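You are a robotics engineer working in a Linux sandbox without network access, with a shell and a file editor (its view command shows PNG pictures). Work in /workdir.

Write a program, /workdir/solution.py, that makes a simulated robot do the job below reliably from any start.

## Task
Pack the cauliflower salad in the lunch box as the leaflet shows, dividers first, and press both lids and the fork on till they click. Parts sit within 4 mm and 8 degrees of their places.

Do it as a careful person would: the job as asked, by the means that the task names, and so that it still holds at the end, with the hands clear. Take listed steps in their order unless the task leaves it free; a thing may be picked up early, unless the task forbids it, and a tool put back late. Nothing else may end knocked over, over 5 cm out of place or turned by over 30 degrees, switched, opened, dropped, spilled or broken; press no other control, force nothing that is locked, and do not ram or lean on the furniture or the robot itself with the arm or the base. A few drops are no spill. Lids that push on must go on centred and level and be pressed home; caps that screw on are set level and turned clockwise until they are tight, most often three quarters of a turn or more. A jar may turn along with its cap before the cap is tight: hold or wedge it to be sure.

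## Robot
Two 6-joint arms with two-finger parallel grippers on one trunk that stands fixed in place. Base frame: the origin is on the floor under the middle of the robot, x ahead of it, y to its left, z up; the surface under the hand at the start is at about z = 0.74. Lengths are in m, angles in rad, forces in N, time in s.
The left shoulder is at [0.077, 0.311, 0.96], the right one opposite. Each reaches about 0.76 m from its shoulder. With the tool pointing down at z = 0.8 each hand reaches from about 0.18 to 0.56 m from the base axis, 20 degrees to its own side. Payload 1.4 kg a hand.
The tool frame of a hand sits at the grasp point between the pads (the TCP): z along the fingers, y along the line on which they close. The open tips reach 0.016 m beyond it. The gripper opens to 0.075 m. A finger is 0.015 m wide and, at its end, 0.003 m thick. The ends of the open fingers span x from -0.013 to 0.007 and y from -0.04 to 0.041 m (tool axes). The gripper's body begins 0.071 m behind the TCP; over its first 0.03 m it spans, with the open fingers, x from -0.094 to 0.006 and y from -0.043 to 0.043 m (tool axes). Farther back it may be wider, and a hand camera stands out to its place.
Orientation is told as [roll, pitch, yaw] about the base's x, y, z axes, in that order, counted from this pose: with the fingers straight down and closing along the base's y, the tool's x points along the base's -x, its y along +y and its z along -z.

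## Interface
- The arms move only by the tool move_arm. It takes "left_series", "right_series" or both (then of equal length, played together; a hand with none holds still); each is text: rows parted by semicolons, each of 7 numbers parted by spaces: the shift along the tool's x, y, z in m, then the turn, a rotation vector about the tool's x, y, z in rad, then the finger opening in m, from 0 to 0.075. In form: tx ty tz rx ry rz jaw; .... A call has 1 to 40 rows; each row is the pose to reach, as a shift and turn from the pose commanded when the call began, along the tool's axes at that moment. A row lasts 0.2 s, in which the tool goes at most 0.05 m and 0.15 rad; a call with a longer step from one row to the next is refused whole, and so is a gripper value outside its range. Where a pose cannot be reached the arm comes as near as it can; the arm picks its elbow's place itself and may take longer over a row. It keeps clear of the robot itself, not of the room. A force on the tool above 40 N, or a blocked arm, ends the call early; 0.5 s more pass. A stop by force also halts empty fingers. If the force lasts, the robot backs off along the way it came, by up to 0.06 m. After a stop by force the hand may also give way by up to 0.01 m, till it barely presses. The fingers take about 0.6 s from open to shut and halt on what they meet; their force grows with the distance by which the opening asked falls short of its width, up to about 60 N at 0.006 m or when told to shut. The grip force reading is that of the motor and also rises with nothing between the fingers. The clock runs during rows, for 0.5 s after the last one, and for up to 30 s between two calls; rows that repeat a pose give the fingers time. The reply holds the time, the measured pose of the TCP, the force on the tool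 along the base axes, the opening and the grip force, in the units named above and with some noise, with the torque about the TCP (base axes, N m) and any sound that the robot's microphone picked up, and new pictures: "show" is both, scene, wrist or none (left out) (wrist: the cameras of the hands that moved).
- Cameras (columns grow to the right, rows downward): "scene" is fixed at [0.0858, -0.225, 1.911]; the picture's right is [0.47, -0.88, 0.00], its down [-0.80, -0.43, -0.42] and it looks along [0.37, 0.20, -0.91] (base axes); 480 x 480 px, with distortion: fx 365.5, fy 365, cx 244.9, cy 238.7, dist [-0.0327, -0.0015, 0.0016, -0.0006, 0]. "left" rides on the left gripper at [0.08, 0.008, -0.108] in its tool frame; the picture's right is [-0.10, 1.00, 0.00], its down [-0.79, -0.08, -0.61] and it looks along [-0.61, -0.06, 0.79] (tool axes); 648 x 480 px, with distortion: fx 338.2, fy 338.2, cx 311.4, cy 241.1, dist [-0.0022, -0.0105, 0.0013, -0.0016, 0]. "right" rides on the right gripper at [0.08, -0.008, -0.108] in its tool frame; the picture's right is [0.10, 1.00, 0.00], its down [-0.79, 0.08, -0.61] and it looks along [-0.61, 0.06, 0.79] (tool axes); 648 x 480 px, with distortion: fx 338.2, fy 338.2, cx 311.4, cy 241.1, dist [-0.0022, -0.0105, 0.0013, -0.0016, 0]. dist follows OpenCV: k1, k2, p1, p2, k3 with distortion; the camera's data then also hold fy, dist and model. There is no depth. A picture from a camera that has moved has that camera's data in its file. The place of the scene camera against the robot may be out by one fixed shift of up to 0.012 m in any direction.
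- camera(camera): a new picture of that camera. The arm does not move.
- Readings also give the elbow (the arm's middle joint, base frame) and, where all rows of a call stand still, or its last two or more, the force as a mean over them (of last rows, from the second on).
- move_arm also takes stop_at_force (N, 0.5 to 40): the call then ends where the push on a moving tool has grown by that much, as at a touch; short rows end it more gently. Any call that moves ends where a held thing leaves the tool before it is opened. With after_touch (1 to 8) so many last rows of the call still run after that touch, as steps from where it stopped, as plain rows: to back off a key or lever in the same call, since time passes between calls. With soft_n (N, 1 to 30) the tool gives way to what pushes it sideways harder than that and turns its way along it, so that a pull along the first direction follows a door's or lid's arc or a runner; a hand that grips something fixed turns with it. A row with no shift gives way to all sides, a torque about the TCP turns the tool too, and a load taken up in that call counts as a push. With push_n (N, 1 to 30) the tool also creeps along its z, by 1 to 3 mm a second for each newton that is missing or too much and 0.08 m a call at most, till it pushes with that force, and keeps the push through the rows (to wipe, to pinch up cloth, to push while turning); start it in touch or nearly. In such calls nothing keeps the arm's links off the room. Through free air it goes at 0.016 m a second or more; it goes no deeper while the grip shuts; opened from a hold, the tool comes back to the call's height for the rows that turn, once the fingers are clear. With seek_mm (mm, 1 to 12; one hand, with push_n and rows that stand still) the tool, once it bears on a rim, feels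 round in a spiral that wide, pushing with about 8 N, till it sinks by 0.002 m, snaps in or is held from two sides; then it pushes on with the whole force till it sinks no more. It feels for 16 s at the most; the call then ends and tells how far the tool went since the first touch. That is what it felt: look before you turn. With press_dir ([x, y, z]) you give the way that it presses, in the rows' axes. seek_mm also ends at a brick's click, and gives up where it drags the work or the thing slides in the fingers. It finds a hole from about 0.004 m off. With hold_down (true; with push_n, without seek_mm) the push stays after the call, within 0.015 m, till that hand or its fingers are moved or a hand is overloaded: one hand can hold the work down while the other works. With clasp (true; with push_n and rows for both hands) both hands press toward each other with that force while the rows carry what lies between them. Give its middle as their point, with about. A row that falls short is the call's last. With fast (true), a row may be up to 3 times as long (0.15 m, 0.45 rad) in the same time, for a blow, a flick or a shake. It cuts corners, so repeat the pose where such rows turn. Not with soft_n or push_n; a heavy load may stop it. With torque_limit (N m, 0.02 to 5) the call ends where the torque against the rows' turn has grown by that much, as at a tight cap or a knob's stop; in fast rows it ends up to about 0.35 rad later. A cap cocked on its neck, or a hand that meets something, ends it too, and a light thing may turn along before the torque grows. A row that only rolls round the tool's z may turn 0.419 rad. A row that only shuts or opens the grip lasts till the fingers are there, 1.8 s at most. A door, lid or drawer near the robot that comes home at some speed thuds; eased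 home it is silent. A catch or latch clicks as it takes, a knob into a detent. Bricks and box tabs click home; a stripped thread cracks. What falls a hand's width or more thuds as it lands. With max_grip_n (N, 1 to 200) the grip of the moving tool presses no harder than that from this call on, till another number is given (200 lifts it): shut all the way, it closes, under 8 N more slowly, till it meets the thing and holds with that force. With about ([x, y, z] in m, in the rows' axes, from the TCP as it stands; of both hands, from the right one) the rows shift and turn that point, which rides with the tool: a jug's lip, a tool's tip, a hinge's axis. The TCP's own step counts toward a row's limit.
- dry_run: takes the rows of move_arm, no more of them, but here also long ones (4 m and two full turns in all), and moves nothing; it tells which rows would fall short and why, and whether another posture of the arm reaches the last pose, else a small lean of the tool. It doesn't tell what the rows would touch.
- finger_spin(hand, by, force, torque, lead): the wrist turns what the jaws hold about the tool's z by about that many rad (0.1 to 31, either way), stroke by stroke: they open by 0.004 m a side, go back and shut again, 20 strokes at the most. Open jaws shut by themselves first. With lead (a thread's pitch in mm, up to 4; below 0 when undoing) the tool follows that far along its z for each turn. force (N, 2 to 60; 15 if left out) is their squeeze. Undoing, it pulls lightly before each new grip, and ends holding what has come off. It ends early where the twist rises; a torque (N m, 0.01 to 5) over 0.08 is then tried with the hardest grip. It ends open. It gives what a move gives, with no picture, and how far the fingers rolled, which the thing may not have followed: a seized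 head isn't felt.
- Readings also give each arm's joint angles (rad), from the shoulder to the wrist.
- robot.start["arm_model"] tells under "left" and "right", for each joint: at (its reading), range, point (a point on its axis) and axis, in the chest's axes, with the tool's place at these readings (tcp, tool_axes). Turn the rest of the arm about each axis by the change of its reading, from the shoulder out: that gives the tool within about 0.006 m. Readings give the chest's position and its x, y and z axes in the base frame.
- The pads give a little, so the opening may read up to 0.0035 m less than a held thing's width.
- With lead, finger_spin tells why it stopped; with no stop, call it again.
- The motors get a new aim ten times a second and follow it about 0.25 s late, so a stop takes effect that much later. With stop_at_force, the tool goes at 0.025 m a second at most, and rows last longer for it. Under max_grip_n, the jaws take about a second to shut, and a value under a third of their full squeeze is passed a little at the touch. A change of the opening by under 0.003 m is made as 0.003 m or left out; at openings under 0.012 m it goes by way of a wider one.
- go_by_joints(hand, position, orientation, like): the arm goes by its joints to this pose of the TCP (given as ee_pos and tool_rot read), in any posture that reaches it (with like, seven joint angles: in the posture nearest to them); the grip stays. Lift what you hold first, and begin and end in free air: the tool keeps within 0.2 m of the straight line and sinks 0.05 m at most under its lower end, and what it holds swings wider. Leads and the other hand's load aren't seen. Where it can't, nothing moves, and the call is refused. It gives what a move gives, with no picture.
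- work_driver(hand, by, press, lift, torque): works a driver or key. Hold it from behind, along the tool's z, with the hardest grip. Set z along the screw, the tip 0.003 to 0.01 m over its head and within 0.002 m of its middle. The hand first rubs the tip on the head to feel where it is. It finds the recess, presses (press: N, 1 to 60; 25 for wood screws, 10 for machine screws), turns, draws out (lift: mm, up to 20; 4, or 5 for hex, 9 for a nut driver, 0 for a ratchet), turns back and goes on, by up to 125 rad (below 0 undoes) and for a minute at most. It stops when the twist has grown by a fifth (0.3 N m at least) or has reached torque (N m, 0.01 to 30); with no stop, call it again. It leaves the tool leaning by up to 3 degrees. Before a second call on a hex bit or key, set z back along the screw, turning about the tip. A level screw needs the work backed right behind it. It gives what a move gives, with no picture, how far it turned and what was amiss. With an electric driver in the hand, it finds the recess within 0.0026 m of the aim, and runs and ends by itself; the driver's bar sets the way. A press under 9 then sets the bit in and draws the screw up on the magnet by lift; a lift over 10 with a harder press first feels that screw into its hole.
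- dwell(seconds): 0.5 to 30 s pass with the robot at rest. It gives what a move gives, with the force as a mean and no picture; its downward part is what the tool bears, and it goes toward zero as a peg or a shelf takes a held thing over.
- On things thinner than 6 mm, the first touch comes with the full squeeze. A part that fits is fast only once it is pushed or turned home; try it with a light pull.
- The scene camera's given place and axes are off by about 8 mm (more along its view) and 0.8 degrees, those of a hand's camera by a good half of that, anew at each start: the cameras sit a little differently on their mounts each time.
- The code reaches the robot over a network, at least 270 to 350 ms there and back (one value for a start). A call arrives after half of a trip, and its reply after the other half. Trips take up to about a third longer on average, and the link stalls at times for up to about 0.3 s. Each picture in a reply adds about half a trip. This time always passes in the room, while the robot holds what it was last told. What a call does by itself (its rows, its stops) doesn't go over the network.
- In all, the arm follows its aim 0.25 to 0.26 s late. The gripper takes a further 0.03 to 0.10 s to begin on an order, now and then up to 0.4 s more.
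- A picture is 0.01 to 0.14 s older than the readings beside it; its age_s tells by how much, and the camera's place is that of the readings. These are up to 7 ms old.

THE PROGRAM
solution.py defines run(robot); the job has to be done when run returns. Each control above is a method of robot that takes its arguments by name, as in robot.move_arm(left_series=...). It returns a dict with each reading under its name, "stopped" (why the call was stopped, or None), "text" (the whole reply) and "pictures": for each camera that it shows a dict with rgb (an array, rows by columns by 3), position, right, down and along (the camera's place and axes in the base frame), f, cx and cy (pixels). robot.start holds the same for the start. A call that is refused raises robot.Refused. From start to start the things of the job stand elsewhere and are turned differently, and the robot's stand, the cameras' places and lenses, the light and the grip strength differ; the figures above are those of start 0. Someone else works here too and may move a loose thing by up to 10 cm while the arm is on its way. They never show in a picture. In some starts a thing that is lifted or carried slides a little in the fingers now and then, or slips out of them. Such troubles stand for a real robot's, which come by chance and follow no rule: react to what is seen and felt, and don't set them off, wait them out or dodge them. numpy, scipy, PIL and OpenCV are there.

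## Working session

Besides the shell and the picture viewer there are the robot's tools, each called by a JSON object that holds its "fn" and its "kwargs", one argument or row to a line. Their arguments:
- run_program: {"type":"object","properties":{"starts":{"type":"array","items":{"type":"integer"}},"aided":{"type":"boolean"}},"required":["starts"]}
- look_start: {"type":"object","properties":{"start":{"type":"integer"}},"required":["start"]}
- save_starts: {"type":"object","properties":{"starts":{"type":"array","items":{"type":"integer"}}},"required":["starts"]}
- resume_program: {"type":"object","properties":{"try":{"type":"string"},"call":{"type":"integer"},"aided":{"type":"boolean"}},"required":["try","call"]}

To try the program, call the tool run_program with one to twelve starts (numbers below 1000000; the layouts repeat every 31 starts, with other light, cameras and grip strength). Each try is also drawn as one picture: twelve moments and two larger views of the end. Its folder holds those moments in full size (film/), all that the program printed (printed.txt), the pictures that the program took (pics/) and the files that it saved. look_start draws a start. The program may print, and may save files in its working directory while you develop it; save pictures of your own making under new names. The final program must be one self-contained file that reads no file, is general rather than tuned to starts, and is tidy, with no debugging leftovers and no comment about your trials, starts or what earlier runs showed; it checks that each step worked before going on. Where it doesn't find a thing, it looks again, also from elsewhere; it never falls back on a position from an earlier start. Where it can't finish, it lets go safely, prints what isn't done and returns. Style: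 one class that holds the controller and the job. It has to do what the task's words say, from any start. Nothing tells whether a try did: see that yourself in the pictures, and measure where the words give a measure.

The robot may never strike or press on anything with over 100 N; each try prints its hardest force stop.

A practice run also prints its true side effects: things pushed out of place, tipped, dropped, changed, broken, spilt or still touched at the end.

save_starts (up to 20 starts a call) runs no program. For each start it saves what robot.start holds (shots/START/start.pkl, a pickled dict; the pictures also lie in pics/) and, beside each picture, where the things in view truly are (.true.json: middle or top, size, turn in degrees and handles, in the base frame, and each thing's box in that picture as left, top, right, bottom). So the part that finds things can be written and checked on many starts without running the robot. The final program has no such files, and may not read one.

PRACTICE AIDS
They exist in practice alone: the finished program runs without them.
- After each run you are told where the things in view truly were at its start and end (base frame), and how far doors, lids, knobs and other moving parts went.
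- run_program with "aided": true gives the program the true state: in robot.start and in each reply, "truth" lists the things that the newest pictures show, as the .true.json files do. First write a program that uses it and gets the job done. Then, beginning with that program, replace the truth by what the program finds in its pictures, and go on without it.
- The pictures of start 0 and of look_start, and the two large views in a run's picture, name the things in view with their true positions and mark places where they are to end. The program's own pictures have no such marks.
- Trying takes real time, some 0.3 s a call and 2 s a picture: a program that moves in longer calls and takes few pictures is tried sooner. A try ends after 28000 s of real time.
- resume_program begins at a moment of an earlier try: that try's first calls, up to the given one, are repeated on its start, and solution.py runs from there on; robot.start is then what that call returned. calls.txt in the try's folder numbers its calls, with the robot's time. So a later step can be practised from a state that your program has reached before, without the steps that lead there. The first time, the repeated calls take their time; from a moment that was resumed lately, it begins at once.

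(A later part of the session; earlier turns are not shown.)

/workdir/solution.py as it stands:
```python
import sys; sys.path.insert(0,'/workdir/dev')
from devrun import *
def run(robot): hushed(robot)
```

```bash
cd /workdir/dev; sed -n 1,190p src/b_pics.py; sed -n 246,287p src/b_pics.py; tail -8 final.py
```

```text
# ---------------------------------------------------------------------------------- pictures

def lens(view, points):
    """Pixels of points that are given in the camera's own frame."""
    x, y = np.moveaxis(points[..., :2] / np.maximum(points[..., 2:], 1e-3), -1, 0)
    k1, k2, p1, p2, k3 = view.dist
    r = np.minimum(x * x + y * y, 2.5)
    gain = 1 + r * (k1 + r * (k2 + r * k3))
    bent = np.stack([x * gain + 2 * p1 * x * y + p2 * (r + 2 * x * x),
                     y * gain + 2 * p2 * x * y + p1 * (r + 2 * y * y)], -1)
    return bent * view.focal + view.centre


def project(view, points):
    return lens(view, (points - view.pose[:3, 3]) @ view.pose[:3, :3])


def rays(view, pixels):
    matrix = np.array([[view.focal[0], 0, view.centre[0]], [0, view.focal[1], view.centre[1]], [0, 0, 1]])
    flat = cv2.undistortPoints(np.array(pixels, float).reshape(-1, 1, 2), matrix, view.dist).reshape(-1, 2)
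    return np.c_[flat, np.ones(len(flat))] @ view.pose[:3, :3].T


def on_height(view, pixels, z):
    """Where the pixels' lines of sight meet a level plane."""
    way = rays(view, pixels)
    return view.pose[:3, 3] + way * ((z - view.pose[2, 3]) / np.minimum(way[:, 2], -0.05))[:, None]


def in_view(view, point):
    """Whether the point is in the picture and not behind the gripper."""
    ahead = unit(point - view.pose[:3, 3]) @ view.pose[:3, 2] > 0.5
    return ahead and sample(view.gripper, project(view, point[None]), outside=1.0).item() < 0.5


def sample(image, pixels, outside=None):
    pixels = np.clip(pixels, -1e4, 1e4).astype(np.float32).reshape((len(pixels), -1, 2))
    border = dict(borderMode=cv2.BORDER_REPLICATE) if outside is None else dict(borderValue=outside)
    return cv2.remap(image, pixels[..., 0], pixels[..., 1], cv2.INTER_LINEAR, **border)


def ramp(values, low, high):
    return np.clip((values - low) / (high - low), 0, 1).astype(np.float32)


def disc(radius):
    return cv2.getStructuringElement(cv2.MORPH_ELLIPSE, (2 * radius + 1, 2 * radius + 1))


def blobs(mask, least):
    """The pixels (column, row) of each connected patch of at least that area, the largest first."""
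    count, labels, stats, _ = cv2.connectedComponentsWithStats(mask.astype(np.uint8))
    order = sorted(range(1, count), key=lambda i: -stats[i, cv2.CC_STAT_AREA])
    return [np.argwhere(labels == i)[:, ::-1] for i in order if stats[i, cv2.CC_STAT_AREA] >= least]


def band(values, a, b, c, d):
    return ramp(values, a, b) * ramp(values, d, c)


def colour(view, name):
    """How well each pixel matches a named colour, from 0 to 1."""
    if name not in view.colours:
        r, g, b = np.moveaxis(cv2.GaussianBlur(view.image, (0, 0), 0.7) + 6, -1, 0)
        view.colours[name] = COLOURS[name](np.log(r / g), np.log(b / g), g).astype(np.float16)
    return view.colours[name].astype(np.float32)


# By the logarithms of red and of blue over green, and by brightness, in pictures that give the gripper this grey.
GRIPPER_GREY = 42.5
COLOURS = {
    "teal": lambda r, b, g: ramp(r - np.minimum(b + 0.1, 0), -0.13, -0.32),
    "not teal": lambda r, b, g: 1 - COLOURS["teal"](r, b, g),
    "white": lambda r, b, g: band(r, -0.45, -0.25, 0.08, 0.16) * ramp(b, -0.24, -0.14) * ramp(g, 55, 80),
    "cream": lambda r, b, g: band(r + 0.7 * b, -0.4, -0.22, -0.01, 0.03) * band(b, -0.26, -0.19, -0.05, -0.015)
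                             * ramp(g, 50, 75),
    "pale green": lambda r, b, g: band(r, -0.33, -0.24, -0.03, 0.03) * band(b, -0.62, -0.52, -0.17, -0.09)
                                  * ramp(g, 65, 95),
    "stalk": lambda r, b, g: ramp(r + b, -0.11, -0.16) * band(b, -0.5, -0.4, -0.15, -0.11)
                             * band(r, -0.3, -0.2, 0.12, 0.17),
    "dark green": lambda r, b, g: band(r - 0.3 * b, -0.42, -0.3, 0.3, 0.4) * ramp(r + b, -0.1, -0.22) * ramp(g, 85, 60),
    "cucumber": lambda r, b, g: np.maximum(COLOURS["pale green"](r, b, g), COLOURS["dark green"](r, b, g)),
    "pot": lambda r, b, g: np.maximum(COLOURS["pale green"](r, b, g), COLOURS["white"](r, b, g)),
    "green": lambda r, b, g: ramp(r, 0.0, -0.2) * ramp(b, -0.45, -0.62) * ramp(g, 25, 40),
    "yellow": lambda r, b, g: band(r, -0.2, -0.05, 0.4, 0.48) * ramp(b, -0.45, -0.7),
    "orange": lambda r, b, g: ramp(r, 0.27, 0.4) * ramp(b + 3 * r, -0.1, 0.2),
}


def cleared(view):
    """The view with the contrast restored that the box's hazy lid takes away."""
    image = np.clip(125 + 1.7 * (view.image - 125), 0, 255)
    return Record(**{**vars(view), "image": image, "colours": {}, "ceiling": 255})


def gripper_mask(view, mount, jaw):
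    """Where the fingers and the gripper's body cover the picture."""
    cuts = finger(jaw, np.array([16.0, 3, -10, -19, -31, -50, -70]))
    pieces = [np.vstack(pair) * (1, side, 1) for pair in zip(cuts, cuts[1:]) for side in (1, -1)]
    pieces.append(np.vstack([grid([-94, 6], [-20, 20], [-62]), grid([-94, 6], [-42, 42], [-70, -86])]))
    mask = np.zeros(view.image.shape[:2], np.uint8)
    for corners in pieces:
        pixels = lens(view, apply(inverse(mount), corners / 1000))
        cv2.fillConvexPoly(mask, cv2.convexHull(np.int32(np.rint(pixels))), 1)
    return mask


def grey_of(pixels):
    """The mean colour of the gripper's pixels, without glints and stray background."""
    light = pixels.sum(1)
    return pixels[light < 1.5 * np.median(light)].mean(0)


def fingertip_pixels(views):
    """The two fingertips: what stays dark while the background changes from picture to picture."""
    light = np.max([view.image.max(2) for view in views], 0).astype(np.float32)
    soft = cv2.GaussianBlur(light, (0, 0), 1)
    dark = soft < np.median(soft[440:, 250:400]) + 45
    pixels = blobs(cv2.morphologyEx(dark.astype(np.uint8), cv2.MORPH_OPEN, disc(2)), 1)[0]
    tips = []
    for half in (pixels[pixels[:, 0] < 310], pixels[pixels[:, 0] >= 310]):
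        u, v = np.rint(half[half[:, 1] <= half[:, 1].min() + 1].mean(0)).astype(int)
        patch = cv2.resize(light[v - 9:v + 12, u - 12:u + 13], None, fx=8, fy=8, interpolation=cv2.INTER_CUBIC)
        columns, rows = blobs(patch[56:] < (np.median(patch[:32]) + patch[120:].min()) / 2, 1)[0].T
        top = np.sort(rows)[20]
        tips.append((np.array([columns[rows < top + 16].mean(), top]) + 0.5) / 8 - 0.5 + (u - 12, v - 2))
    return np.array(tips)


def find_edges(view, name, pixels, normals, width):
    """The best edge along each outward normal: how far off it is, its merit, and whether the place
    is in view and not lost in glare. An edge counts most where the named colour ends at it."""
    steps = np.arange(-width - 4, width + 4.01, 0.5)
    strip = pixels[:, None] + steps[:, None] * normals[:, None]
    hidden = cv2.dilate(sample(view.gripper, strip, outside=1.0), np.ones((1, 11), np.uint8)) > 0
    kernel = np.float32([[1, 1, 1, 1, 1, 0, -1, -1, -1, -1, -1]]) / 5
    across = sample(view.image, strip)
    middle = len(steps) // 2
    shown = ~hidden[:, middle] & (across[:, middle - 4:middle + 5].min((1, 2)) < 0.96 * view.ceiling)
    change = cv2.filter2D(np.log(across + 25), -1, kernel)
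    contrast = np.hypot(change.mean(2), 2.5 * np.ptp(change, axis=2))
    fall = cv2.filter2D(sample(colour(view, name), strip), -1, kernel)
    merit = ramp(contrast, 0.05, 0.2) * (0.4 + 0.6 * np.minimum(1.25 * fall, 1))
    merit[hidden] = merit[:, :8] = merit[:, -8:] = 0
    rank = merit * (1 - 0.3 * np.abs(steps) / steps[-1]) * (1 + 0.3 * np.sqrt(contrast))
    best, each = np.clip(rank.argmax(1), 8, len(steps) - 9), np.arange(len(pixels))
    across = across[each[:, None], best[:, None] + np.arange(-5, 6)]
    outer = across[:, -2:].mean(1, keepdims=True)
    jump = across[:, :2].mean(1, keepdims=True) - outer
    cover = np.clip(((across - outer) * jump).sum(-1) / ((jump ** 2).sum(-1) + 1e-6), 0, 1)
    return steps[best] + (cover.sum(1) - 5.5) / 2, merit[each, best], shown


def outline(view, corners, spacing):
    """Evenly spaced points on the outline of a convex body, with the outward normals in the picture."""
    eye = view.pose[:3, 3]
    shadow = (corners[:, :2] - eye[:2]) / np.maximum(eye[2] - corners[:, 2:], 0.005)
    hull = corners[cv2.convexHull(np.float32(shadow), returnPoints=False).ravel()]
    sides = np.roll(hull, -1, 0) - hull
    run = np.r_[0, np.cumsum(length(sides))]
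    along = np.arange(spacing / 2, run[-1], spacing)
    index = np.searchsorted(run, along) - 1
    points = hull[index] + unit(sides[index]) * (along - run[index])[:, None]
    tangent = unit(project(view, points + 1e-4 * unit(sides[index])) - project(view, points))
    return points, np.c_[-tangent[:, 1], tangent[:, 0]]


def part(corners, name, spacing=0.002, above=-1.0, weight=1.0, behind=(), rough=0.0):
    """A convex piece of a thing, its colour and how rough its outline is. That counts from a height
    on, and where it is not behind the solids that stand for other pieces."""
    return Record(corners=corners, colour=name, spacing=spacing, above=above, weight=weight, behind=behind, rough=rough)


def edge_marks(view, pose, piece, width, screens):
    """Points of a part's outline with the edges that the picture shows near them."""
    points, normals = outline(view, apply(pose, piece.corners), piece.spacing)
    own, pixels, eye = apply(inverse(pose), points), project(view, points), view.pose[:3, 3]
    scale = max(width / 6, 0.5, piece.rough * view.focal[0] / length(pose[:3, 3] - eye))
    gaps, merit, shown = find_edges(view, piece.colour, pixels, normals, max(width, int(3 * scale)))
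    wanted = own[:, 2] > piece.above
    free = wanted & ((points - eye) @ view.pose[:3, 2] > 0.03)
    for block in list(screens) + carried(pose, piece.behind):
        free &= ~blocked(eye, points, block)
    good = free & (merit > 0.25)
    return Record(view=view, own=own[good], normals=normals[good], edges=(pixels + gaps[:, None] * normals)[good],
                  merit=merit[good], weight=piece.weight, scale=np.full(good.sum(), scale),
                  wanted=wanted.sum(), visible=(free & (shown | good)).sum())



def hollow(views, pose):
    """Whether the pot's lid shows its open side at the top of this pose. The wall inside its rim is
    then much darker than the rim."""
    shades = [1.0]
    for view in views:
        rim, wall = (project(view, apply(pose, ring(radius, 0.012))) for radius in (0.024, 0.0205))
        free = sample(view.gripper, rim, outside=1.0) + sample(view.gripper, wall, outside=1.0) == 0
        free &= sample(colour(view, "green"), rim) > 0.5
        shades += list(sample(view.image, wall)[free, 1] / sample(view.image, rim)[free, 1])
    return np.percentile(shades, 20) < 0.75


def box_guesses(view):
    """Rough poses of the box from the largest filled patches of its colour. Such a patch may be cut
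    off at any side, and the camera's pitch may be well off."""
    filled = cv2.morphologyEx((colour(view, "teal") > 0.5).astype(np.uint8), cv2.MORPH_CLOSE, disc(3))
    for pixels in blobs(cv2.morphologyEx(filled, cv2.MORPH_OPEN, disc(4)), 3000)[:2]:
        for share in ((0.5, 0.5), (0, 0), (0, 1), (1, 0), (1, 1)):
            for pitch in (0, -0.06, 0.06, -0.12, 0.12):
                pitched = Record(**{**vars(view), "pose": view.pose @ frame(about(0, pitch))})
                points = on_height(pitched, pixels[::7], TABLE + 0.03)
                yaw = (np.radians(cv2.minAreaRect(np.float32(points[:, :2]))[2]) + np.pi / 4) % (np.pi / 2) - np.pi / 4
                own = (points @ about(2, yaw))[:, :2]
                spare = np.minimum(np.ptp(own, axis=0) - BOX_SIZE[:2] - 0.02, 0)
                middle = (own.min(0) + own.max(0)) / 2 + spare * (np.array(share) - 0.5)
                yield view.pose @ inverse(pitched.pose) @ level(0, 0, TABLE, yaw) @ shift(*middle)


def evidence(views, name, xs, ys, height):
    """A map of a level plane: how well the views agree that each cell has this colour."""
    cells, total, weights = grid(xs, ys, [TABLE + height]), 0, 0
    for view in views:
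        way = cells - view.pose[:3, 3]
        pixels = project(view, cells).reshape(len(xs), len(ys), 2)
        weight = ((unit(way) @ view.pose[:3, 2] > 0.5) / np.maximum(length(way), 0.25) ** 3).reshape(pixels.shape[:2])
        weight *= 1 - sample(view.gripper, pixels, outside=1.0)
        total, weights = total + weight * sample(colour(view, name), pixels), weights + weight
    return np.float32(total / (weights + 2))


def patches(views, face, low, high, count, lift=0.0):
            self.park(arm)
        undone = [kind.name for kind in STEPS
                  if sum(thing.place is not None for thing in self.of_kind(kind)) < len(kind.places)]
        print("Not done: " + ", ".join(undone) if undone else "The lunch box is packed and shut, with the fork on it.")


def run(robot):
    Packer(robot).work()
```

```bash
cd /workdir/dev; cp final.py ../solution.py; cp final.py final_v1.py; cd ..; python -c "import solution; print('ok')"; python -m pyflakes solution.py 2>&1 | head
```

```text
ok
python3.13: No module named pyflakes
```

{"fn": "run_program", "kwargs": {
  "starts": [18,19,20,21,22,23,24,25,26,27,28,29],
  "aided": false
}}

```text
start 18: the program ran to its end; ended at 1739 s after 735 calls; force stops 0; side effects: none; picture: runs/058_start18/film.png
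truly, at the start (base frame, m): lunch box middle [0.455, -0.105, 0.765], turned -92.0 degrees; divider middle [0.322, -0.412, 0.767], turned -123.0 degrees; divider middle [0.359, -0.436, 0.767], turned -123.0 degrees; raw floret middle [0.409, 0.374, 0.757], turned 177.0 degrees; raw floret middle [0.407, 0.064, 0.757], turned -12.0 degrees; raw floret middle [0.574, 0.283, 0.765], turned 4.0 degrees; raw floret middle [0.424, 0.272, 0.765], turned -33.0 degrees; raw floret middle [0.498, 0.207, 0.765], turned 98.0 degrees; raw floret middle [0.609, 0.38, 0.757], turned -128.0 degrees; cucumber chunk middle [0.491, 0.062, 0.752], turned 91.0 degrees; cucumber chunk middle [0.355, 0.159, 0.752], turned -68.0 degrees; cucumber chunk middle [0.546, 0.132, 0.76], turned -58.0 degrees; sweet corn cup middle [0.325, 0.069, 0.759], turned 137.0 degrees; dressing pot middle [0.33, 0.344, 0.758], turned 133.0 degrees; dressing pot lid middle [0.261, 0.214, 0.746], turned -52.0 degrees; lunch box lid middle [0.513, -0.512, 0.754], turned -92.0 degrees
truly, at the end (base frame, m): lunch box middle [0.452, -0.104, 0.765], turned -92.0 degrees; divider middle [0.452, -0.092, 0.766], turned 178.0 degrees; divider middle [0.45, -0.149, 0.766], turned 178.0 degrees; raw floret middle [0.455, -0.016, 0.761], turned 85.0 degrees; raw floret middle [0.505, -0.017, 0.761], turned 1.0 degrees; raw floret middle [0.403, -0.061, 0.761], turned -103.0 degrees; raw floret middle [0.403, -0.012, 0.761], turned -126.0 degrees; raw floret middle [0.503, -0.068, 0.761], turned -52.0 degrees; raw floret middle [0.454, -0.065, 0.761], turned -175.0 degrees; cucumber chunk middle [0.501, -0.123, 0.756], turned 89.0 degrees; cucumber chunk middle [0.453, -0.121, 0.756], turned -41.0 degrees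; cucumber chunk middle [0.402, -0.119, 0.756], turned -89.0 degrees; sweet corn cup middle [0.41, -0.183, 0.763], turned -137.0 degrees; dressing pot middle [0.489, -0.187, 0.762], turned 143.0 degrees; dressing pot lid middle [0.489, -0.187, 0.778], turned -55.0 degrees; lunch box lid middle [0.452, -0.104, 0.797], turned -92.0 degrees
The lunch box is packed and shut, with the fork on it.

start 19: the program ran to its end; ended at 1773 s after 741 calls; force stops 0; side effects: none; picture: runs/058_start19/film.png
truly, at the start (base frame, m): lunch box middle [0.448, -0.156, 0.765], turned -88.0 degrees; divider middle [0.315, -0.38, 0.767], turned -87.0 degrees; divider middle [0.359, -0.377, 0.767], turned -87.0 degrees; raw floret middle [0.293, 0.267, 0.757], turned 83.0 degrees; raw floret middle [0.299, 0.176, 0.757], turned 61.0 degrees; raw floret middle [0.574, 0.283, 0.765], turned 4.0 degrees; raw floret middle [0.399, 0.132, 0.765], turned -168.0 degrees; raw floret middle [0.498, 0.207, 0.765], turned 98.0 degrees; raw floret middle [0.541, 0.382, 0.757], turned -147.0 degrees; cucumber chunk middle [0.409, 0.288, 0.76], turned 108.0 degrees; cucumber chunk middle [0.563, 0.219, 0.76], turned 90.0 degrees; cucumber chunk middle [0.574, 0.131, 0.76], turned -28.0 degrees; sweet corn cup middle [0.32, 0.075, 0.759], turned -117.0 degrees; dressing pot middle [0.445, 0.029, 0.758], turned 47.0 degrees; dressing pot lid middle [0.389, 0.374, 0.746], turned 14.0 degrees; lunch box lid middle [0.517, -0.492, 0.754], turned -98.0 degrees
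truly, at the end (base frame, m): lunch box middle [0.442, -0.156, 0.765], turned -87.0 degrees; divider middle [0.445, -0.202, 0.766], turned -177.0 degrees; divider middle [0.442, -0.144, 0.766], turned -177.0 degrees; raw floret middle [0.39, -0.119, 0.761], turned 9.0 degrees; raw floret middle [0.489, -0.114, 0.761], turned 60.0 degrees; raw floret middle [0.436, -0.064, 0.761], turned -69.0 degrees; raw floret middle [0.489, -0.065, 0.761], turned 178.0 degrees; raw floret middle [0.387, -0.068, 0.761], turned 71.0 degrees; raw floret middle [0.441, -0.115, 0.761], turned -156.0 degrees; cucumber chunk middle [0.443, -0.173, 0.756], turned -53.0 degrees; cucumber chunk middle [0.394, -0.175, 0.756], turned 1.0 degrees; cucumber chunk middle [0.492, -0.171, 0.756], turned -56.0 degrees; sweet corn cup middle [0.407, -0.239, 0.763], turned 155.0 degrees; dressing pot middle [0.484, -0.235, 0.762], turned 154.0 degrees; dressing pot lid middle [0.484, -0.235, 0.778], turned -14.0 degrees; lunch box lid middle [0.442, -0.156, 0.797], turned -87.0 degrees
The lunch box is packed and shut, with the fork on it.

start 20: the program ran to its end; ended at 1721 s after 714 calls; force stops 0; side effects: none; picture: runs/058_start20/film.png
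truly, at the start (base frame, m): lunch box middle [0.49, -0.089, 0.765], turned -90.0 degrees; divider middle [0.349, -0.358, 0.767], turned -79.0 degrees; divider middle [0.393, -0.35, 0.767], turned -79.0 degrees; raw floret middle [0.472, 0.333, 0.765], turned -90.0 degrees; raw floret middle [0.603, 0.436, 0.757], turned 158.0 degrees; raw floret middle [0.624, 0.333, 0.765], turned 4.0 degrees; raw floret middle [0.361, 0.007, 0.757], turned -125.0 degrees; raw floret middle [0.548, 0.257, 0.765], turned 98.0 degrees; raw floret middle [0.535, 0.427, 0.757], turned 10.0 degrees; cucumber chunk middle [0.435, 0.249, 0.76], turned -46.0 degrees; cucumber chunk middle [0.55, 0.09, 0.752], turned 173.0 degrees; cucumber chunk middle [0.676, 0.217, 0.757], turned 78.0 degrees; sweet corn cup middle [0.357, 0.099, 0.759], turned 68.0 degrees; dressing pot middle [0.336, 0.228, 0.758], turned -61.0 degrees; dressing pot lid middle [0.35, 0.423, 0.746], turned -69.0 degrees; lunch box lid middle [0.561, -0.471, 0.754], turned -95.0 degrees
truly, at the end (base frame, m): lunch box middle [0.485, -0.089, 0.765], turned -90.0 degrees; divider middle [0.485, -0.134, 0.766], turned 180.0 degrees; divider middle [0.486, -0.077, 0.766], turned 0.0 degrees; raw floret middle [0.435, -0.002, 0.761], turned -180.0 degrees; raw floret middle [0.486, -0.052, 0.761], turned 8.0 degrees; raw floret middle [0.436, -0.049, 0.761], turned -47.0 degrees; raw floret middle [0.537, 0.0, 0.761], turned -80.0 degrees; raw floret middle [0.536, -0.051, 0.761], turned -36.0 degrees; raw floret middle [0.486, -0.001, 0.761], turned -5.0 degrees; cucumber chunk middle [0.436, -0.105, 0.756], turned -121.0 degrees; cucumber chunk middle [0.536, -0.106, 0.756], turned -97.0 degrees; cucumber chunk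 middle [0.486, -0.105, 0.756], turned 169.0 degrees; sweet corn cup middle [0.446, -0.169, 0.763], turned -8.0 degrees; dressing pot middle [0.524, -0.17, 0.762], turned -47.0 degrees; dressing pot lid middle [0.524, -0.17, 0.778], turned 96.0 degrees; lunch box lid middle [0.485, -0.089, 0.797], turned -90.0 degrees
The lunch box is packed and shut, with the fork on it.

start 21: the program ran to its end; ended at 1888 s after 755 calls; force stops 0; side effects: none; picture: runs/058_start21/film.png
truly, at the start (base frame, m): lunch box middle [0.435, -0.06, 0.765], turned -85.0 degrees; divider middle [0.319, -0.303, 0.767], turned -85.0 degrees; divider middle [0.363, -0.299, 0.767], turned -85.0 degrees; raw floret middle [0.422, 0.383, 0.765], turned -90.0 degrees; raw floret middle [0.562, 0.309, 0.765], turned 125.0 degrees; raw floret middle [0.574, 0.383, 0.765], turned 4.0 degrees; raw floret middle [0.307, 0.45, 0.757], turned -146.0 degrees; raw floret middle [0.491, 0.476, 0.757], turned -98.0 degrees; cucumber chunk middle [0.369, 0.272, 0.757], turned 173.0 degrees; cucumber chunk middle [0.596, 0.462, 0.752], turned -59.0 degrees; cucumber chunk middle [0.426, 0.103, 0.752], turned -2.0 degrees; sweet corn cup middle [0.345, 0.143, 0.759], turned -36.0 degrees; dressing pot middle [0.307, 0.275, 0.758], turned 93.0 degrees; dressing pot lid middle [0.297, 0.347, 0.746], turned -104.0 degrees; lunch box lid middle [0.537, -0.419, 0.754], turned -86.0 degrees; picnic fork middle [0.289, -0.021, 0.746], turned -70.0 degrees
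truly, at the end (base frame, m): lunch box middle [0.43, -0.059, 0.765], turned -84.0 degrees; divider middle [0.435, -0.105, 0.766], turned -174.0 degrees; divider middle [0.429, -0.048, 0.766], turned -174.0 degrees; raw floret middle [0.37, 0.023, 0.761], turned -174.0 degrees; raw floret middle [0.472, 0.036, 0.761], turned -110.0 degrees; raw floret middle [0.375, -0.025, 0.761], turned -170.0 degrees; raw floret middle [0.42, 0.029, 0.761], turned 85.0 degrees; raw floret middle [0.426, -0.019, 0.761], turned 178.0 degrees; raw floret middle [0.478, -0.013, 0.761], turned 24.0 degrees; cucumber chunk middle [0.383, -0.082, 0.756], turned -3.0 degrees; cucumber chunk middle [0.431, -0.076, 0.756], turned -143.0 degrees; cucumber chunk middle [0.481, -0.071, 0.756], turned -86.0 degrees; sweet corn cup middle [0.399, -0.144, 0.763], turned 46.0 degrees; dressing pot middle [0.478, -0.135, 0.762], turned 40.0 degrees; dressing pot lid middle [0.478, -0.135, 0.778], turned -112.0 degrees; lunch box lid middle [0.43, -0.059, 0.797], turned -84.0 degrees
The lunch box is packed and shut, with the fork on it.

start 22: the program ran to its end; ended at 2375 s after 1010 calls; force stops 0; side effects: none; picture: runs/058_start22/film.png
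truly, at the start (base frame, m): lunch box middle [0.504, -0.106, 0.765], turned -90.0 degrees; divider middle [0.397, -0.342, 0.767], turned -86.0 degrees; divider middle [0.441, -0.339, 0.767], turned -86.0 degrees; raw floret middle [0.377, 0.353, 0.757], turned 129.0 degrees; raw floret middle [0.539, 0.418, 0.757], turned -36.0 degrees; raw floret middle [0.624, 0.333, 0.765], turned 4.0 degrees; raw floret middle [0.554, 0.177, 0.765], turned -133.0 degrees; raw floret middle [0.34, 0.213, 0.757], turned -178.0 degrees; raw floret middle [0.473, 0.344, 0.765], turned -1.0 degrees; cucumber chunk middle [0.458, 0.426, 0.752], turned -51.0 degrees; cucumber chunk middle [0.654, 0.432, 0.752], turned 108.0 degrees; cucumber chunk middle [0.401, 0.094, 0.752], turned 2.0 degrees; sweet corn cup middle [0.326, 0.123, 0.759], turned 176.0 degrees; dressing pot middle [0.337, 0.046, 0.758], turned -85.0 degrees; dressing pot lid middle [0.545, 0.076, 0.746], turned 163.0 degrees; lunch box lid middle [0.581, -0.472, 0.754], turned -94.0 degrees
truly, at the end (base frame, m): lunch box middle [0.502, -0.106, 0.765], turned -91.0 degrees; divider middle [0.501, -0.151, 0.766], turned 179.0 degrees; divider middle [0.502, -0.095, 0.766], turned 179.0 degrees; raw floret middle [0.452, -0.067, 0.761], turned 123.0 degrees; raw floret middle [0.504, -0.016, 0.761], turned -52.0 degrees; raw floret middle [0.452, -0.017, 0.761], turned 16.0 degrees; raw floret middle [0.555, -0.018, 0.761], turned -119.0 degrees; raw floret middle [0.502, -0.067, 0.761], turned 18.0 degrees; raw floret middle [0.554, -0.067, 0.761], turned -166.0 degrees; cucumber chunk middle [0.452, -0.122, 0.756], turned -158.0 degrees; cucumber chunk middle [0.501, -0.123, 0.756], turned -164.0 degrees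; sweet corn cup middle [0.461, -0.186, 0.763], turned 99.0 degrees; dressing pot middle [0.54, -0.188, 0.762], turned 37.0 degrees; dressing pot lid middle [0.54, -0.188, 0.778], turned -78.0 degrees; lunch box lid middle [0.502, -0.106, 0.797], turned -91.0 degrees; picnic fork middle [0.502, -0.111, 0.812], turned -91.0 degrees
The lunch box is packed and shut, with the fork on it.

start 23: the program ran to its end; ended at 1596 s after 668 calls; force stops 0; side effects: none; picture: runs/058_start23/film.png
truly, at the start (base frame, m): lunch box middle [0.453, -0.078, 0.765], turned -90.0 degrees; divider middle [0.315, -0.327, 0.767], turned -115.0 degrees; divider middle [0.354, -0.346, 0.767], turned -115.0 degrees; raw floret middle [0.443, 0.094, 0.757], turned -19.0 degrees; raw floret middle [0.461, 0.433, 0.757], turned 52.0 degrees; raw floret middle [0.344, 0.417, 0.757], turned -32.0 degrees; raw floret middle [0.369, 0.144, 0.757], turned -133.0 degrees; raw floret middle [0.498, 0.257, 0.765], turned 98.0 degrees; raw floret middle [0.423, 0.269, 0.765], turned 14.0 degrees; cucumber chunk middle [0.567, 0.411, 0.752], turned 92.0 degrees; cucumber chunk middle [0.473, 0.174, 0.76], turned 160.0 degrees; cucumber chunk middle [0.589, 0.167, 0.76], turned -176.0 degrees; sweet corn cup middle [0.3, 0.061, 0.759], turned 79.0 degrees; dressing pot middle [0.291, 0.155, 0.758], turned -49.0 degrees; dressing pot lid middle [0.328, 0.328, 0.746], turned -93.0 degrees; lunch box lid middle [0.499, -0.443, 0.754], turned -87.0 degrees
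truly, at the end (base frame, m): lunch box middle [0.448, -0.08, 0.765], turned -89.0 degrees; divider middle [0.448, -0.068, 0.766], turned -179.0 degrees; divider middle [0.449, -0.126, 0.766], turned -180.0 degrees; raw floret middle [0.498, 0.01, 0.761], turned 133.0 degrees; raw floret middle [0.446, -0.04, 0.761], turned -37.0 degrees; raw floret middle [0.448, 0.009, 0.761], turned -125.0 degrees; raw floret middle [0.498, -0.04, 0.761], turned -178.0 degrees; raw floret middle [0.397, 0.01, 0.761], turned 9.0 degrees; raw floret middle [0.396, -0.041, 0.761], turned 59.0 degrees; sweet corn cup middle [0.409, -0.161, 0.763], turned 170.0 degrees; dressing pot lid middle [0.487, -0.161, 0.778], turned 111.0 degrees; lunch box lid middle [0.448, -0.08, 0.797], turned -90.0 degrees; picnic fork middle [0.448, -0.085, 0.812], turned -89.0 degrees; divider rack middle [0.334, -0.336, 0.748], turned -115.0 degrees; thin pole middle [0.348, -0.755, 0.796], turned -90.0 degrees; prep board middle [0.498, 0.257, 0.744], turned -90.0 degrees
The lunch box is packed and shut, with the fork on it.

start 24: the program ran to its end; ended at 1616 s after 673 calls; force stops 0; side effects: none; picture: runs/058_start24/film.png
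truly, at the start (base frame, m): lunch box middle [0.432, -0.121, 0.765], turned -89.0 degrees; divider middle [0.325, -0.379, 0.767], turned -77.0 degrees; divider middle [0.368, -0.369, 0.767], turned -77.0 degrees; raw floret middle [0.324, 0.397, 0.757], turned 33.0 degrees; raw floret middle [0.43, 0.08, 0.757], turned 162.0 degrees; raw floret middle [0.546, 0.431, 0.757], turned -35.0 degrees; raw floret middle [0.505, 0.038, 0.757], turned -81.0 degrees; raw floret middle [0.452, 0.431, 0.757], turned -128.0 degrees; raw floret middle [0.417, 0.327, 0.765], turned -130.0 degrees; cucumber chunk middle [0.491, 0.181, 0.76], turned -12.0 degrees; cucumber chunk middle [0.332, 0.106, 0.752], turned 91.0 degrees; cucumber chunk middle [0.504, 0.256, 0.76], turned 20.0 degrees; sweet corn cup middle [0.257, 0.069, 0.759], turned -123.0 degrees; dressing pot middle [0.305, 0.214, 0.758], turned -49.0 degrees; dressing pot lid middle [0.333, 0.306, 0.746], turned 66.0 degrees; lunch box lid middle [0.501, -0.46, 0.754], turned -89.0 degrees
truly, at the end (base frame, m): lunch box middle [0.425, -0.123, 0.765], turned -88.0 degrees; divider middle [0.427, -0.169, 0.766], turned 2.0 degrees; divider middle [0.424, -0.113, 0.766], turned 2.0 degrees; raw floret middle [0.374, -0.087, 0.761], turned 80.0 degrees; raw floret middle [0.475, -0.083, 0.761], turned 147.0 degrees; raw floret middle [0.424, -0.085, 0.761], turned -65.0 degrees; raw floret middle [0.472, -0.032, 0.761], turned -67.0 degrees; raw floret middle [0.372, -0.036, 0.761], turned 142.0 degrees; cucumber chunk middle [0.376, -0.142, 0.756], turned -70.0 degrees; cucumber chunk middle [0.476, -0.14, 0.756], turned -178.0 degrees; cucumber chunk middle [0.426, -0.142, 0.756], turned 36.0 degrees; sweet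 corn cup middle [0.389, -0.206, 0.763], turned -30.0 degrees; dressing pot middle [0.466, -0.204, 0.762], turned -17.0 degrees; dressing pot lid middle [0.466, -0.204, 0.778], turned -98.0 degrees; lunch box lid middle [0.425, -0.123, 0.797], turned -88.0 degrees; picnic fork middle [0.425, -0.129, 0.812], turned -89.0 degrees
The lunch box is packed and shut, with the fork on it.

start 25: the program ran to its end; ended at 1172 s after 505 calls; force stops 0; side effects: none; picture: runs/058_start25/film.png
truly, at the start (base frame, m): lunch box middle [0.497, -0.033, 0.765], turned -95.0 degrees; divider middle [0.362, -0.254, 0.767], turned -104.0 degrees; divider middle [0.405, -0.264, 0.767], turned -104.0 degrees; raw floret middle [0.337, 0.463, 0.757], turned -131.0 degrees; raw floret middle [0.681, 0.245, 0.756], turned 103.0 degrees; raw floret middle [0.623, 0.471, 0.757], turned -18.0 degrees; raw floret middle [0.454, 0.287, 0.765], turned -1.0 degrees; raw floret middle [0.548, 0.307, 0.765], turned 98.0 degrees; raw floret middle [0.627, 0.39, 0.765], turned -135.0 degrees; cucumber chunk middle [0.406, 0.363, 0.752], turned -62.0 degrees; cucumber chunk middle [0.443, 0.211, 0.76], turned 41.0 degrees; cucumber chunk middle [0.481, 0.137, 0.752], turned -109.0 degrees; sweet corn cup middle [0.358, 0.204, 0.759], turned -136.0 degrees; dressing pot middle [0.325, 0.294, 0.758], turned -105.0 degrees; dressing pot lid middle [0.412, 0.474, 0.746], turned -8.0 degrees; lunch box lid middle [0.564, -0.389, 0.754], turned 94.0 degrees
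truly, at the end (base frame, m): lunch box middle [0.496, -0.031, 0.765], turned -95.0 degrees; divider middle [0.493, -0.077, 0.766], turned 175.0 degrees; divider middle [0.498, -0.02, 0.766], turned 175.0 degrees; raw floret middle [0.505, 0.057, 0.761], turned 135.0 degrees; raw floret middle [0.681, 0.245, 0.756], turned 103.0 degrees; raw floret middle [0.449, 0.01, 0.761], turned -130.0 degrees; raw floret middle [0.553, 0.053, 0.761], turned -6.0 degrees; raw floret middle [0.552, 0.004, 0.761], turned 123.0 degrees; raw floret middle [0.453, 0.06, 0.761], turned 71.0 degrees; cucumber chunk middle [0.406, 0.363, 0.752], turned -62.0 degrees; cucumber chunk middle [0.443, 0.211, 0.76], turned 41.0 degrees; cucumber chunk middle [0.481, 0.137, 0.752], turned -109.0 degrees; sweet corn cup middle [0.358, 0.204, 0.759], turned -136.0 degrees; dressing pot middle [0.325, 0.294, 0.758], turned -105.0 degrees; dressing pot lid middle [0.412, 0.474, 0.746], turned -8.0 degrees; lunch box lid middle [0.564, -0.389, 0.754], turned 94.0 degrees
Stopped: a floret is not in its place
Not done: floret, cucumber chunk, corn cup, dressing pot, dressing pot lid, lunch box lid, fork

start 26: the program ran to its end; ended at 1574 s after 667 calls; force stops 0; side effects: none; picture: runs/058_start26/film.png
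truly, at the start (base frame, m): lunch box middle [0.403, 0.022, 0.765], turned -90.0 degrees; divider middle [0.266, -0.265, 0.767], turned -64.0 degrees; divider middle [0.305, -0.246, 0.767], turned -64.0 degrees; raw floret middle [0.372, 0.433, 0.765], turned -90.0 degrees; raw floret middle [0.257, 0.304, 0.757], turned 7.0 degrees; raw floret middle [0.384, 0.515, 0.757], turned -27.0 degrees; raw floret middle [0.268, 0.064, 0.757], turned 172.0 degrees; raw floret middle [0.448, 0.357, 0.765], turned 98.0 degrees; raw floret middle [0.34, 0.266, 0.765], turned -151.0 degrees; cucumber chunk middle [0.437, 0.287, 0.76], turned 162.0 degrees; cucumber chunk middle [0.528, 0.518, 0.752], turned -117.0 degrees; cucumber chunk middle [0.455, 0.432, 0.76], turned -179.0 degrees; sweet corn cup middle [0.256, 0.409, 0.759], turned -137.0 degrees; dressing pot middle [0.258, 0.19, 0.758], turned 90.0 degrees; dressing pot lid middle [0.431, 0.192, 0.746], turned -109.0 degrees; lunch box lid middle [0.473, -0.358, 0.754], turned -80.0 degrees
truly, at the end (base frame, m): lunch box middle [0.399, 0.023, 0.765], turned -90.0 degrees; divider middle [0.4, -0.023, 0.766], turned -180.0 degrees; divider middle [0.399, 0.034, 0.766], turned 0.0 degrees; raw floret middle [0.398, 0.112, 0.761], turned 180.0 degrees; raw floret middle [0.348, 0.112, 0.761], turned -40.0 degrees; raw floret middle [0.398, 0.063, 0.761], turned -117.0 degrees; raw floret middle [0.45, 0.113, 0.761], turned 144.0 degrees; raw floret middle [0.349, 0.063, 0.761], turned 83.0 degrees; raw floret middle [0.452, 0.064, 0.761], turned -1.0 degrees; cucumber chunk middle [0.449, 0.005, 0.756], turned 72.0 degrees; cucumber chunk middle [0.398, 0.006, 0.756], turned 168.0 degrees; cucumber chunk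 middle [0.35, 0.005, 0.756], turned 90.0 degrees; sweet corn cup middle [0.361, -0.058, 0.763], turned 58.0 degrees; dressing pot middle [0.439, -0.059, 0.762], turned 121.0 degrees; dressing pot lid middle [0.439, -0.059, 0.778], turned 176.0 degrees; lunch box lid middle [0.399, 0.023, 0.797], turned -90.0 degrees
The lunch box is packed and shut, with the fork on it.

start 27: the program ran to its end; ended at 2210 s after 941 calls; force stops 0; side effects: none; picture: runs/058_start27/film.png
truly, at the start (base frame, m): lunch box middle [0.503, -0.128, 0.765], turned -90.0 degrees; divider middle [0.378, -0.413, 0.767], turned -111.0 degrees; divider middle [0.419, -0.429, 0.767], turned -111.0 degrees; raw floret middle [0.34, 0.348, 0.757], turned -10.0 degrees; raw floret middle [0.632, 0.379, 0.757], turned -55.0 degrees; raw floret middle [0.624, 0.283, 0.765], turned 4.0 degrees; raw floret middle [0.483, 0.042, 0.757], turned 25.0 degrees; raw floret middle [0.548, 0.207, 0.765], turned 98.0 degrees; raw floret middle [0.464, 0.19, 0.765], turned 167.0 degrees; cucumber chunk middle [0.478, 0.276, 0.76], turned 130.0 degrees; cucumber chunk middle [0.493, 0.125, 0.76], turned 60.0 degrees; cucumber chunk middle [0.641, 0.174, 0.76], turned 28.0 degrees; sweet corn cup middle [0.357, -0.027, 0.759], turned -39.0 degrees; dressing pot middle [0.385, 0.154, 0.758], turned 135.0 degrees; dressing pot lid middle [0.348, 0.271, 0.746], turned -164.0 degrees; lunch box lid middle [0.589, -0.488, 0.754], turned -94.0 degrees
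truly, at the end (base frame, m): lunch box middle [0.5, -0.129, 0.765], turned -90.0 degrees; divider middle [0.501, -0.117, 0.766], turned 180.0 degrees; divider middle [0.501, -0.174, 0.766], turned 180.0 degrees; raw floret middle [0.45, -0.091, 0.761], turned -11.0 degrees; raw floret middle [0.5, -0.038, 0.761], turned -135.0 degrees; raw floret middle [0.449, -0.039, 0.761], turned -174.0 degrees; raw floret middle [0.551, -0.041, 0.761], turned 53.0 degrees; raw floret middle [0.553, -0.089, 0.761], turned 57.0 degrees; raw floret middle [0.501, -0.088, 0.761], turned -121.0 degrees; cucumber chunk middle [0.501, -0.146, 0.756], turned 129.0 degrees; cucumber chunk middle [0.552, -0.145, 0.756], turned 77.0 degrees; cucumber chunk middle [0.45, -0.145, 0.756], turned 116.0 degrees; sweet corn cup middle [0.461, -0.21, 0.763], turned -133.0 degrees; dressing pot middle [0.54, -0.209, 0.762], turned 164.0 degrees; dressing pot lid middle [0.54, -0.209, 0.778], turned 18.0 degrees; lunch box lid middle [0.5, -0.129, 0.797], turned -90.0 degrees
The lunch box is packed and shut, with the fork on it.

start 28: the program ran to its end; ended at 1887 s after 755 calls; force stops 0; side effects: none; picture: runs/058_start28/film.png
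truly, at the start (base frame, m): lunch box middle [0.502, 0.064, 0.765], turned -92.0 degrees; divider middle [0.357, -0.181, 0.767], turned -63.0 degrees; divider middle [0.396, -0.161, 0.767], turned -63.0 degrees; raw floret middle [0.472, 0.483, 0.765], turned -90.0 degrees; raw floret middle [0.62, 0.583, 0.757], turned 63.0 degrees; raw floret middle [0.624, 0.483, 0.765], turned 4.0 degrees; raw floret middle [0.386, 0.239, 0.757], turned 33.0 degrees; raw floret middle [0.548, 0.407, 0.765], turned 98.0 degrees; raw floret middle [0.511, 0.238, 0.757], turned -38.0 degrees; cucumber chunk middle [0.447, 0.562, 0.752], turned 12.0 degrees; cucumber chunk middle [0.473, 0.348, 0.76], turned -42.0 degrees; cucumber chunk middle [0.673, 0.351, 0.757], turned 107.0 degrees; sweet corn cup middle [0.378, 0.309, 0.759], turned -89.0 degrees; dressing pot middle [0.349, 0.433, 0.758], turned 177.0 degrees; dressing pot lid middle [0.337, 0.572, 0.746], turned -11.0 degrees; lunch box lid middle [0.568, -0.333, 0.754], turned -76.0 degrees
truly, at the end (base frame, m): lunch box middle [0.502, 0.065, 0.765], turned -92.0 degrees; divider middle [0.501, 0.019, 0.766], turned 178.0 degrees; divider middle [0.503, 0.076, 0.766], turned -2.0 degrees; raw floret middle [0.452, 0.107, 0.761], turned -150.0 degrees; raw floret middle [0.503, 0.104, 0.761], turned -75.0 degrees; raw floret middle [0.504, 0.155, 0.761], turned -89.0 degrees; raw floret middle [0.555, 0.101, 0.761], turned -59.0 degrees; raw floret middle [0.454, 0.156, 0.761], turned -98.0 degrees; raw floret middle [0.555, 0.152, 0.761], turned -24.0 degrees; cucumber chunk middle [0.502, 0.048, 0.756], turned -81.0 degrees; cucumber chunk middle [0.552, 0.044, 0.756], turned -134.0 degrees; cucumber chunk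 middle [0.452, 0.049, 0.756], turned -178.0 degrees; sweet corn cup middle [0.46, -0.015, 0.763], turned -180.0 degrees; dressing pot middle [0.539, -0.017, 0.762], turned 12.0 degrees; dressing pot lid middle [0.539, -0.017, 0.778], turned -177.0 degrees; lunch box lid middle [0.502, 0.065, 0.797], turned -92.0 degrees
The lunch box is packed and shut, with the fork on it.

start 29: the program ran to its end; ended at 1086 s after 474 calls; force stops 0; side effects: none; picture: runs/058_start29/film.png
truly, at the start (base frame, m): lunch box middle [0.394, 0.036, 0.765], turned -90.0 degrees; divider middle [0.278, -0.219, 0.767], turned -95.0 degrees; divider middle [0.322, -0.223, 0.767], turned -95.0 degrees; raw floret middle [0.257, 0.405, 0.757], turned -15.0 degrees; raw floret middle [0.402, 0.346, 0.765], turned 83.0 degrees; raw floret middle [0.524, 0.433, 0.765], turned 4.0 degrees; raw floret middle [0.435, 0.276, 0.765], turned 136.0 degrees; raw floret middle [0.277, 0.255, 0.757], turned 77.0 degrees; raw floret middle [0.578, 0.304, 0.759], turned 172.0 degrees; cucumber chunk middle [0.538, 0.531, 0.752], turned -60.0 degrees; cucumber chunk middle [0.284, 0.489, 0.752], turned 52.0 degrees; cucumber chunk middle [0.359, 0.275, 0.76], turned -41.0 degrees; sweet corn cup middle [0.238, 0.146, 0.759], turned -174.0 degrees; dressing pot middle [0.343, 0.205, 0.758], turned -1.0 degrees; dressing pot lid middle [0.37, 0.527, 0.746], turned -137.0 degrees; lunch box lid middle [0.466, -0.339, 0.754], turned -83.0 degrees
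truly, at the end (base frame, m): lunch box middle [0.393, 0.039, 0.765], turned -90.0 degrees; divider middle [0.393, -0.006, 0.766], turned -180.0 degrees; divider middle [0.393, 0.051, 0.766], turned -180.0 degrees; raw floret middle [0.342, 0.079, 0.761], turned 32.0 degrees; raw floret middle [0.443, 0.08, 0.761], turned -73.0 degrees; raw floret middle [0.578, 0.304, 0.759], turned 172.0 degrees; cucumber chunk middle [0.538, 0.531, 0.752], turned -60.0 degrees; cucumber chunk middle [0.284, 0.489, 0.752], turned 52.0 degrees; cucumber chunk middle [0.359, 0.275, 0.76], turned -41.0 degrees; sweet corn cup middle [0.238, 0.146, 0.759], turned -174.0 degrees; dressing pot middle [0.343, 0.205, 0.758], turned -1.0 degrees; dressing pot lid middle [0.37, 0.527, 0.746], turned -137.0 degrees; lunch box lid middle [0.466, -0.339, 0.754], turned -83.0 degrees; picnic fork middle [0.259, -0.043, 0.746], turned -74.0 degrees; thin pole middle [0.298, -0.655, 0.796], turned -90.0 degrees; prep board middle [0.448, 0.357, 0.744], turned -90.0 degrees
Stopped: a floret is not in its place
Not done: floret, cucumber chunk, corn cup, dressing pot, dressing pot lid, lunch box lid, fork
```

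```bash
cd /workdir; ls runs | tail -20; ls runs/058_start25; cat runs/058_start25/printed.txt; ls runs/058_start25/pics | head -80
```

```text
057_start251
057_start255
057_start257
057_start259
057_start261
057_start263
057_start264
057_start265
058_start18
058_start19
058_start20
058_start21
058_start22
058_start23
058_start24
058_start25
058_start26
058_start27
058_start28
058_start29
calls.txt
film
film.png
pics
printed.txt
solution.py
Stopped: a floret is not in its place
Not done: floret, cucumber chunk, corn cup, dressing pot, dressing pot lid, lunch box lid, fork
000_left.json
000_left.png
000_right.json
000_right.png
000_scene.json
000_scene.png
004_right.json
004_right.png
006_right.json
006_right.png
009_right.json
009_right.png
012_right.json
012_right.png
014_right.json
014_right.png
017_right.json
017_right.png
020_right.json
020_right.png
022_right.json
022_right.png
025_right.json
025_right.png
028_right.json
028_right.png
031_right.json
031_right.png
034_right.json
034_right.png
037_right.json
037_right.png
042_left.json
042_left.png
045_left.json
045_left.png
048_left.json
048_left.png
050_left.json
050_left.png
053_left.json
053_left.png
056_left.json
056_left.png
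058_left.json
058_left.png
061_left.json
061_left.png
064_left.json
064_left.png
066_left.json
066_left.png
069_left.json
069_left.png
071_left.json
071_left.png
074_left.json
074_left.png
076_left.json
076_left.png
078_left.json
078_left.png
081_left.json
081_left.png
083_left.json
083_left.png
087_right.json
087_right.png
089_right.json
089_right.png
091_right.json
091_right.png
094_right.json
094_right.png
097_right.json
097_right.png
112_right.json
112_right.png
118_right.json
118_right.png
```

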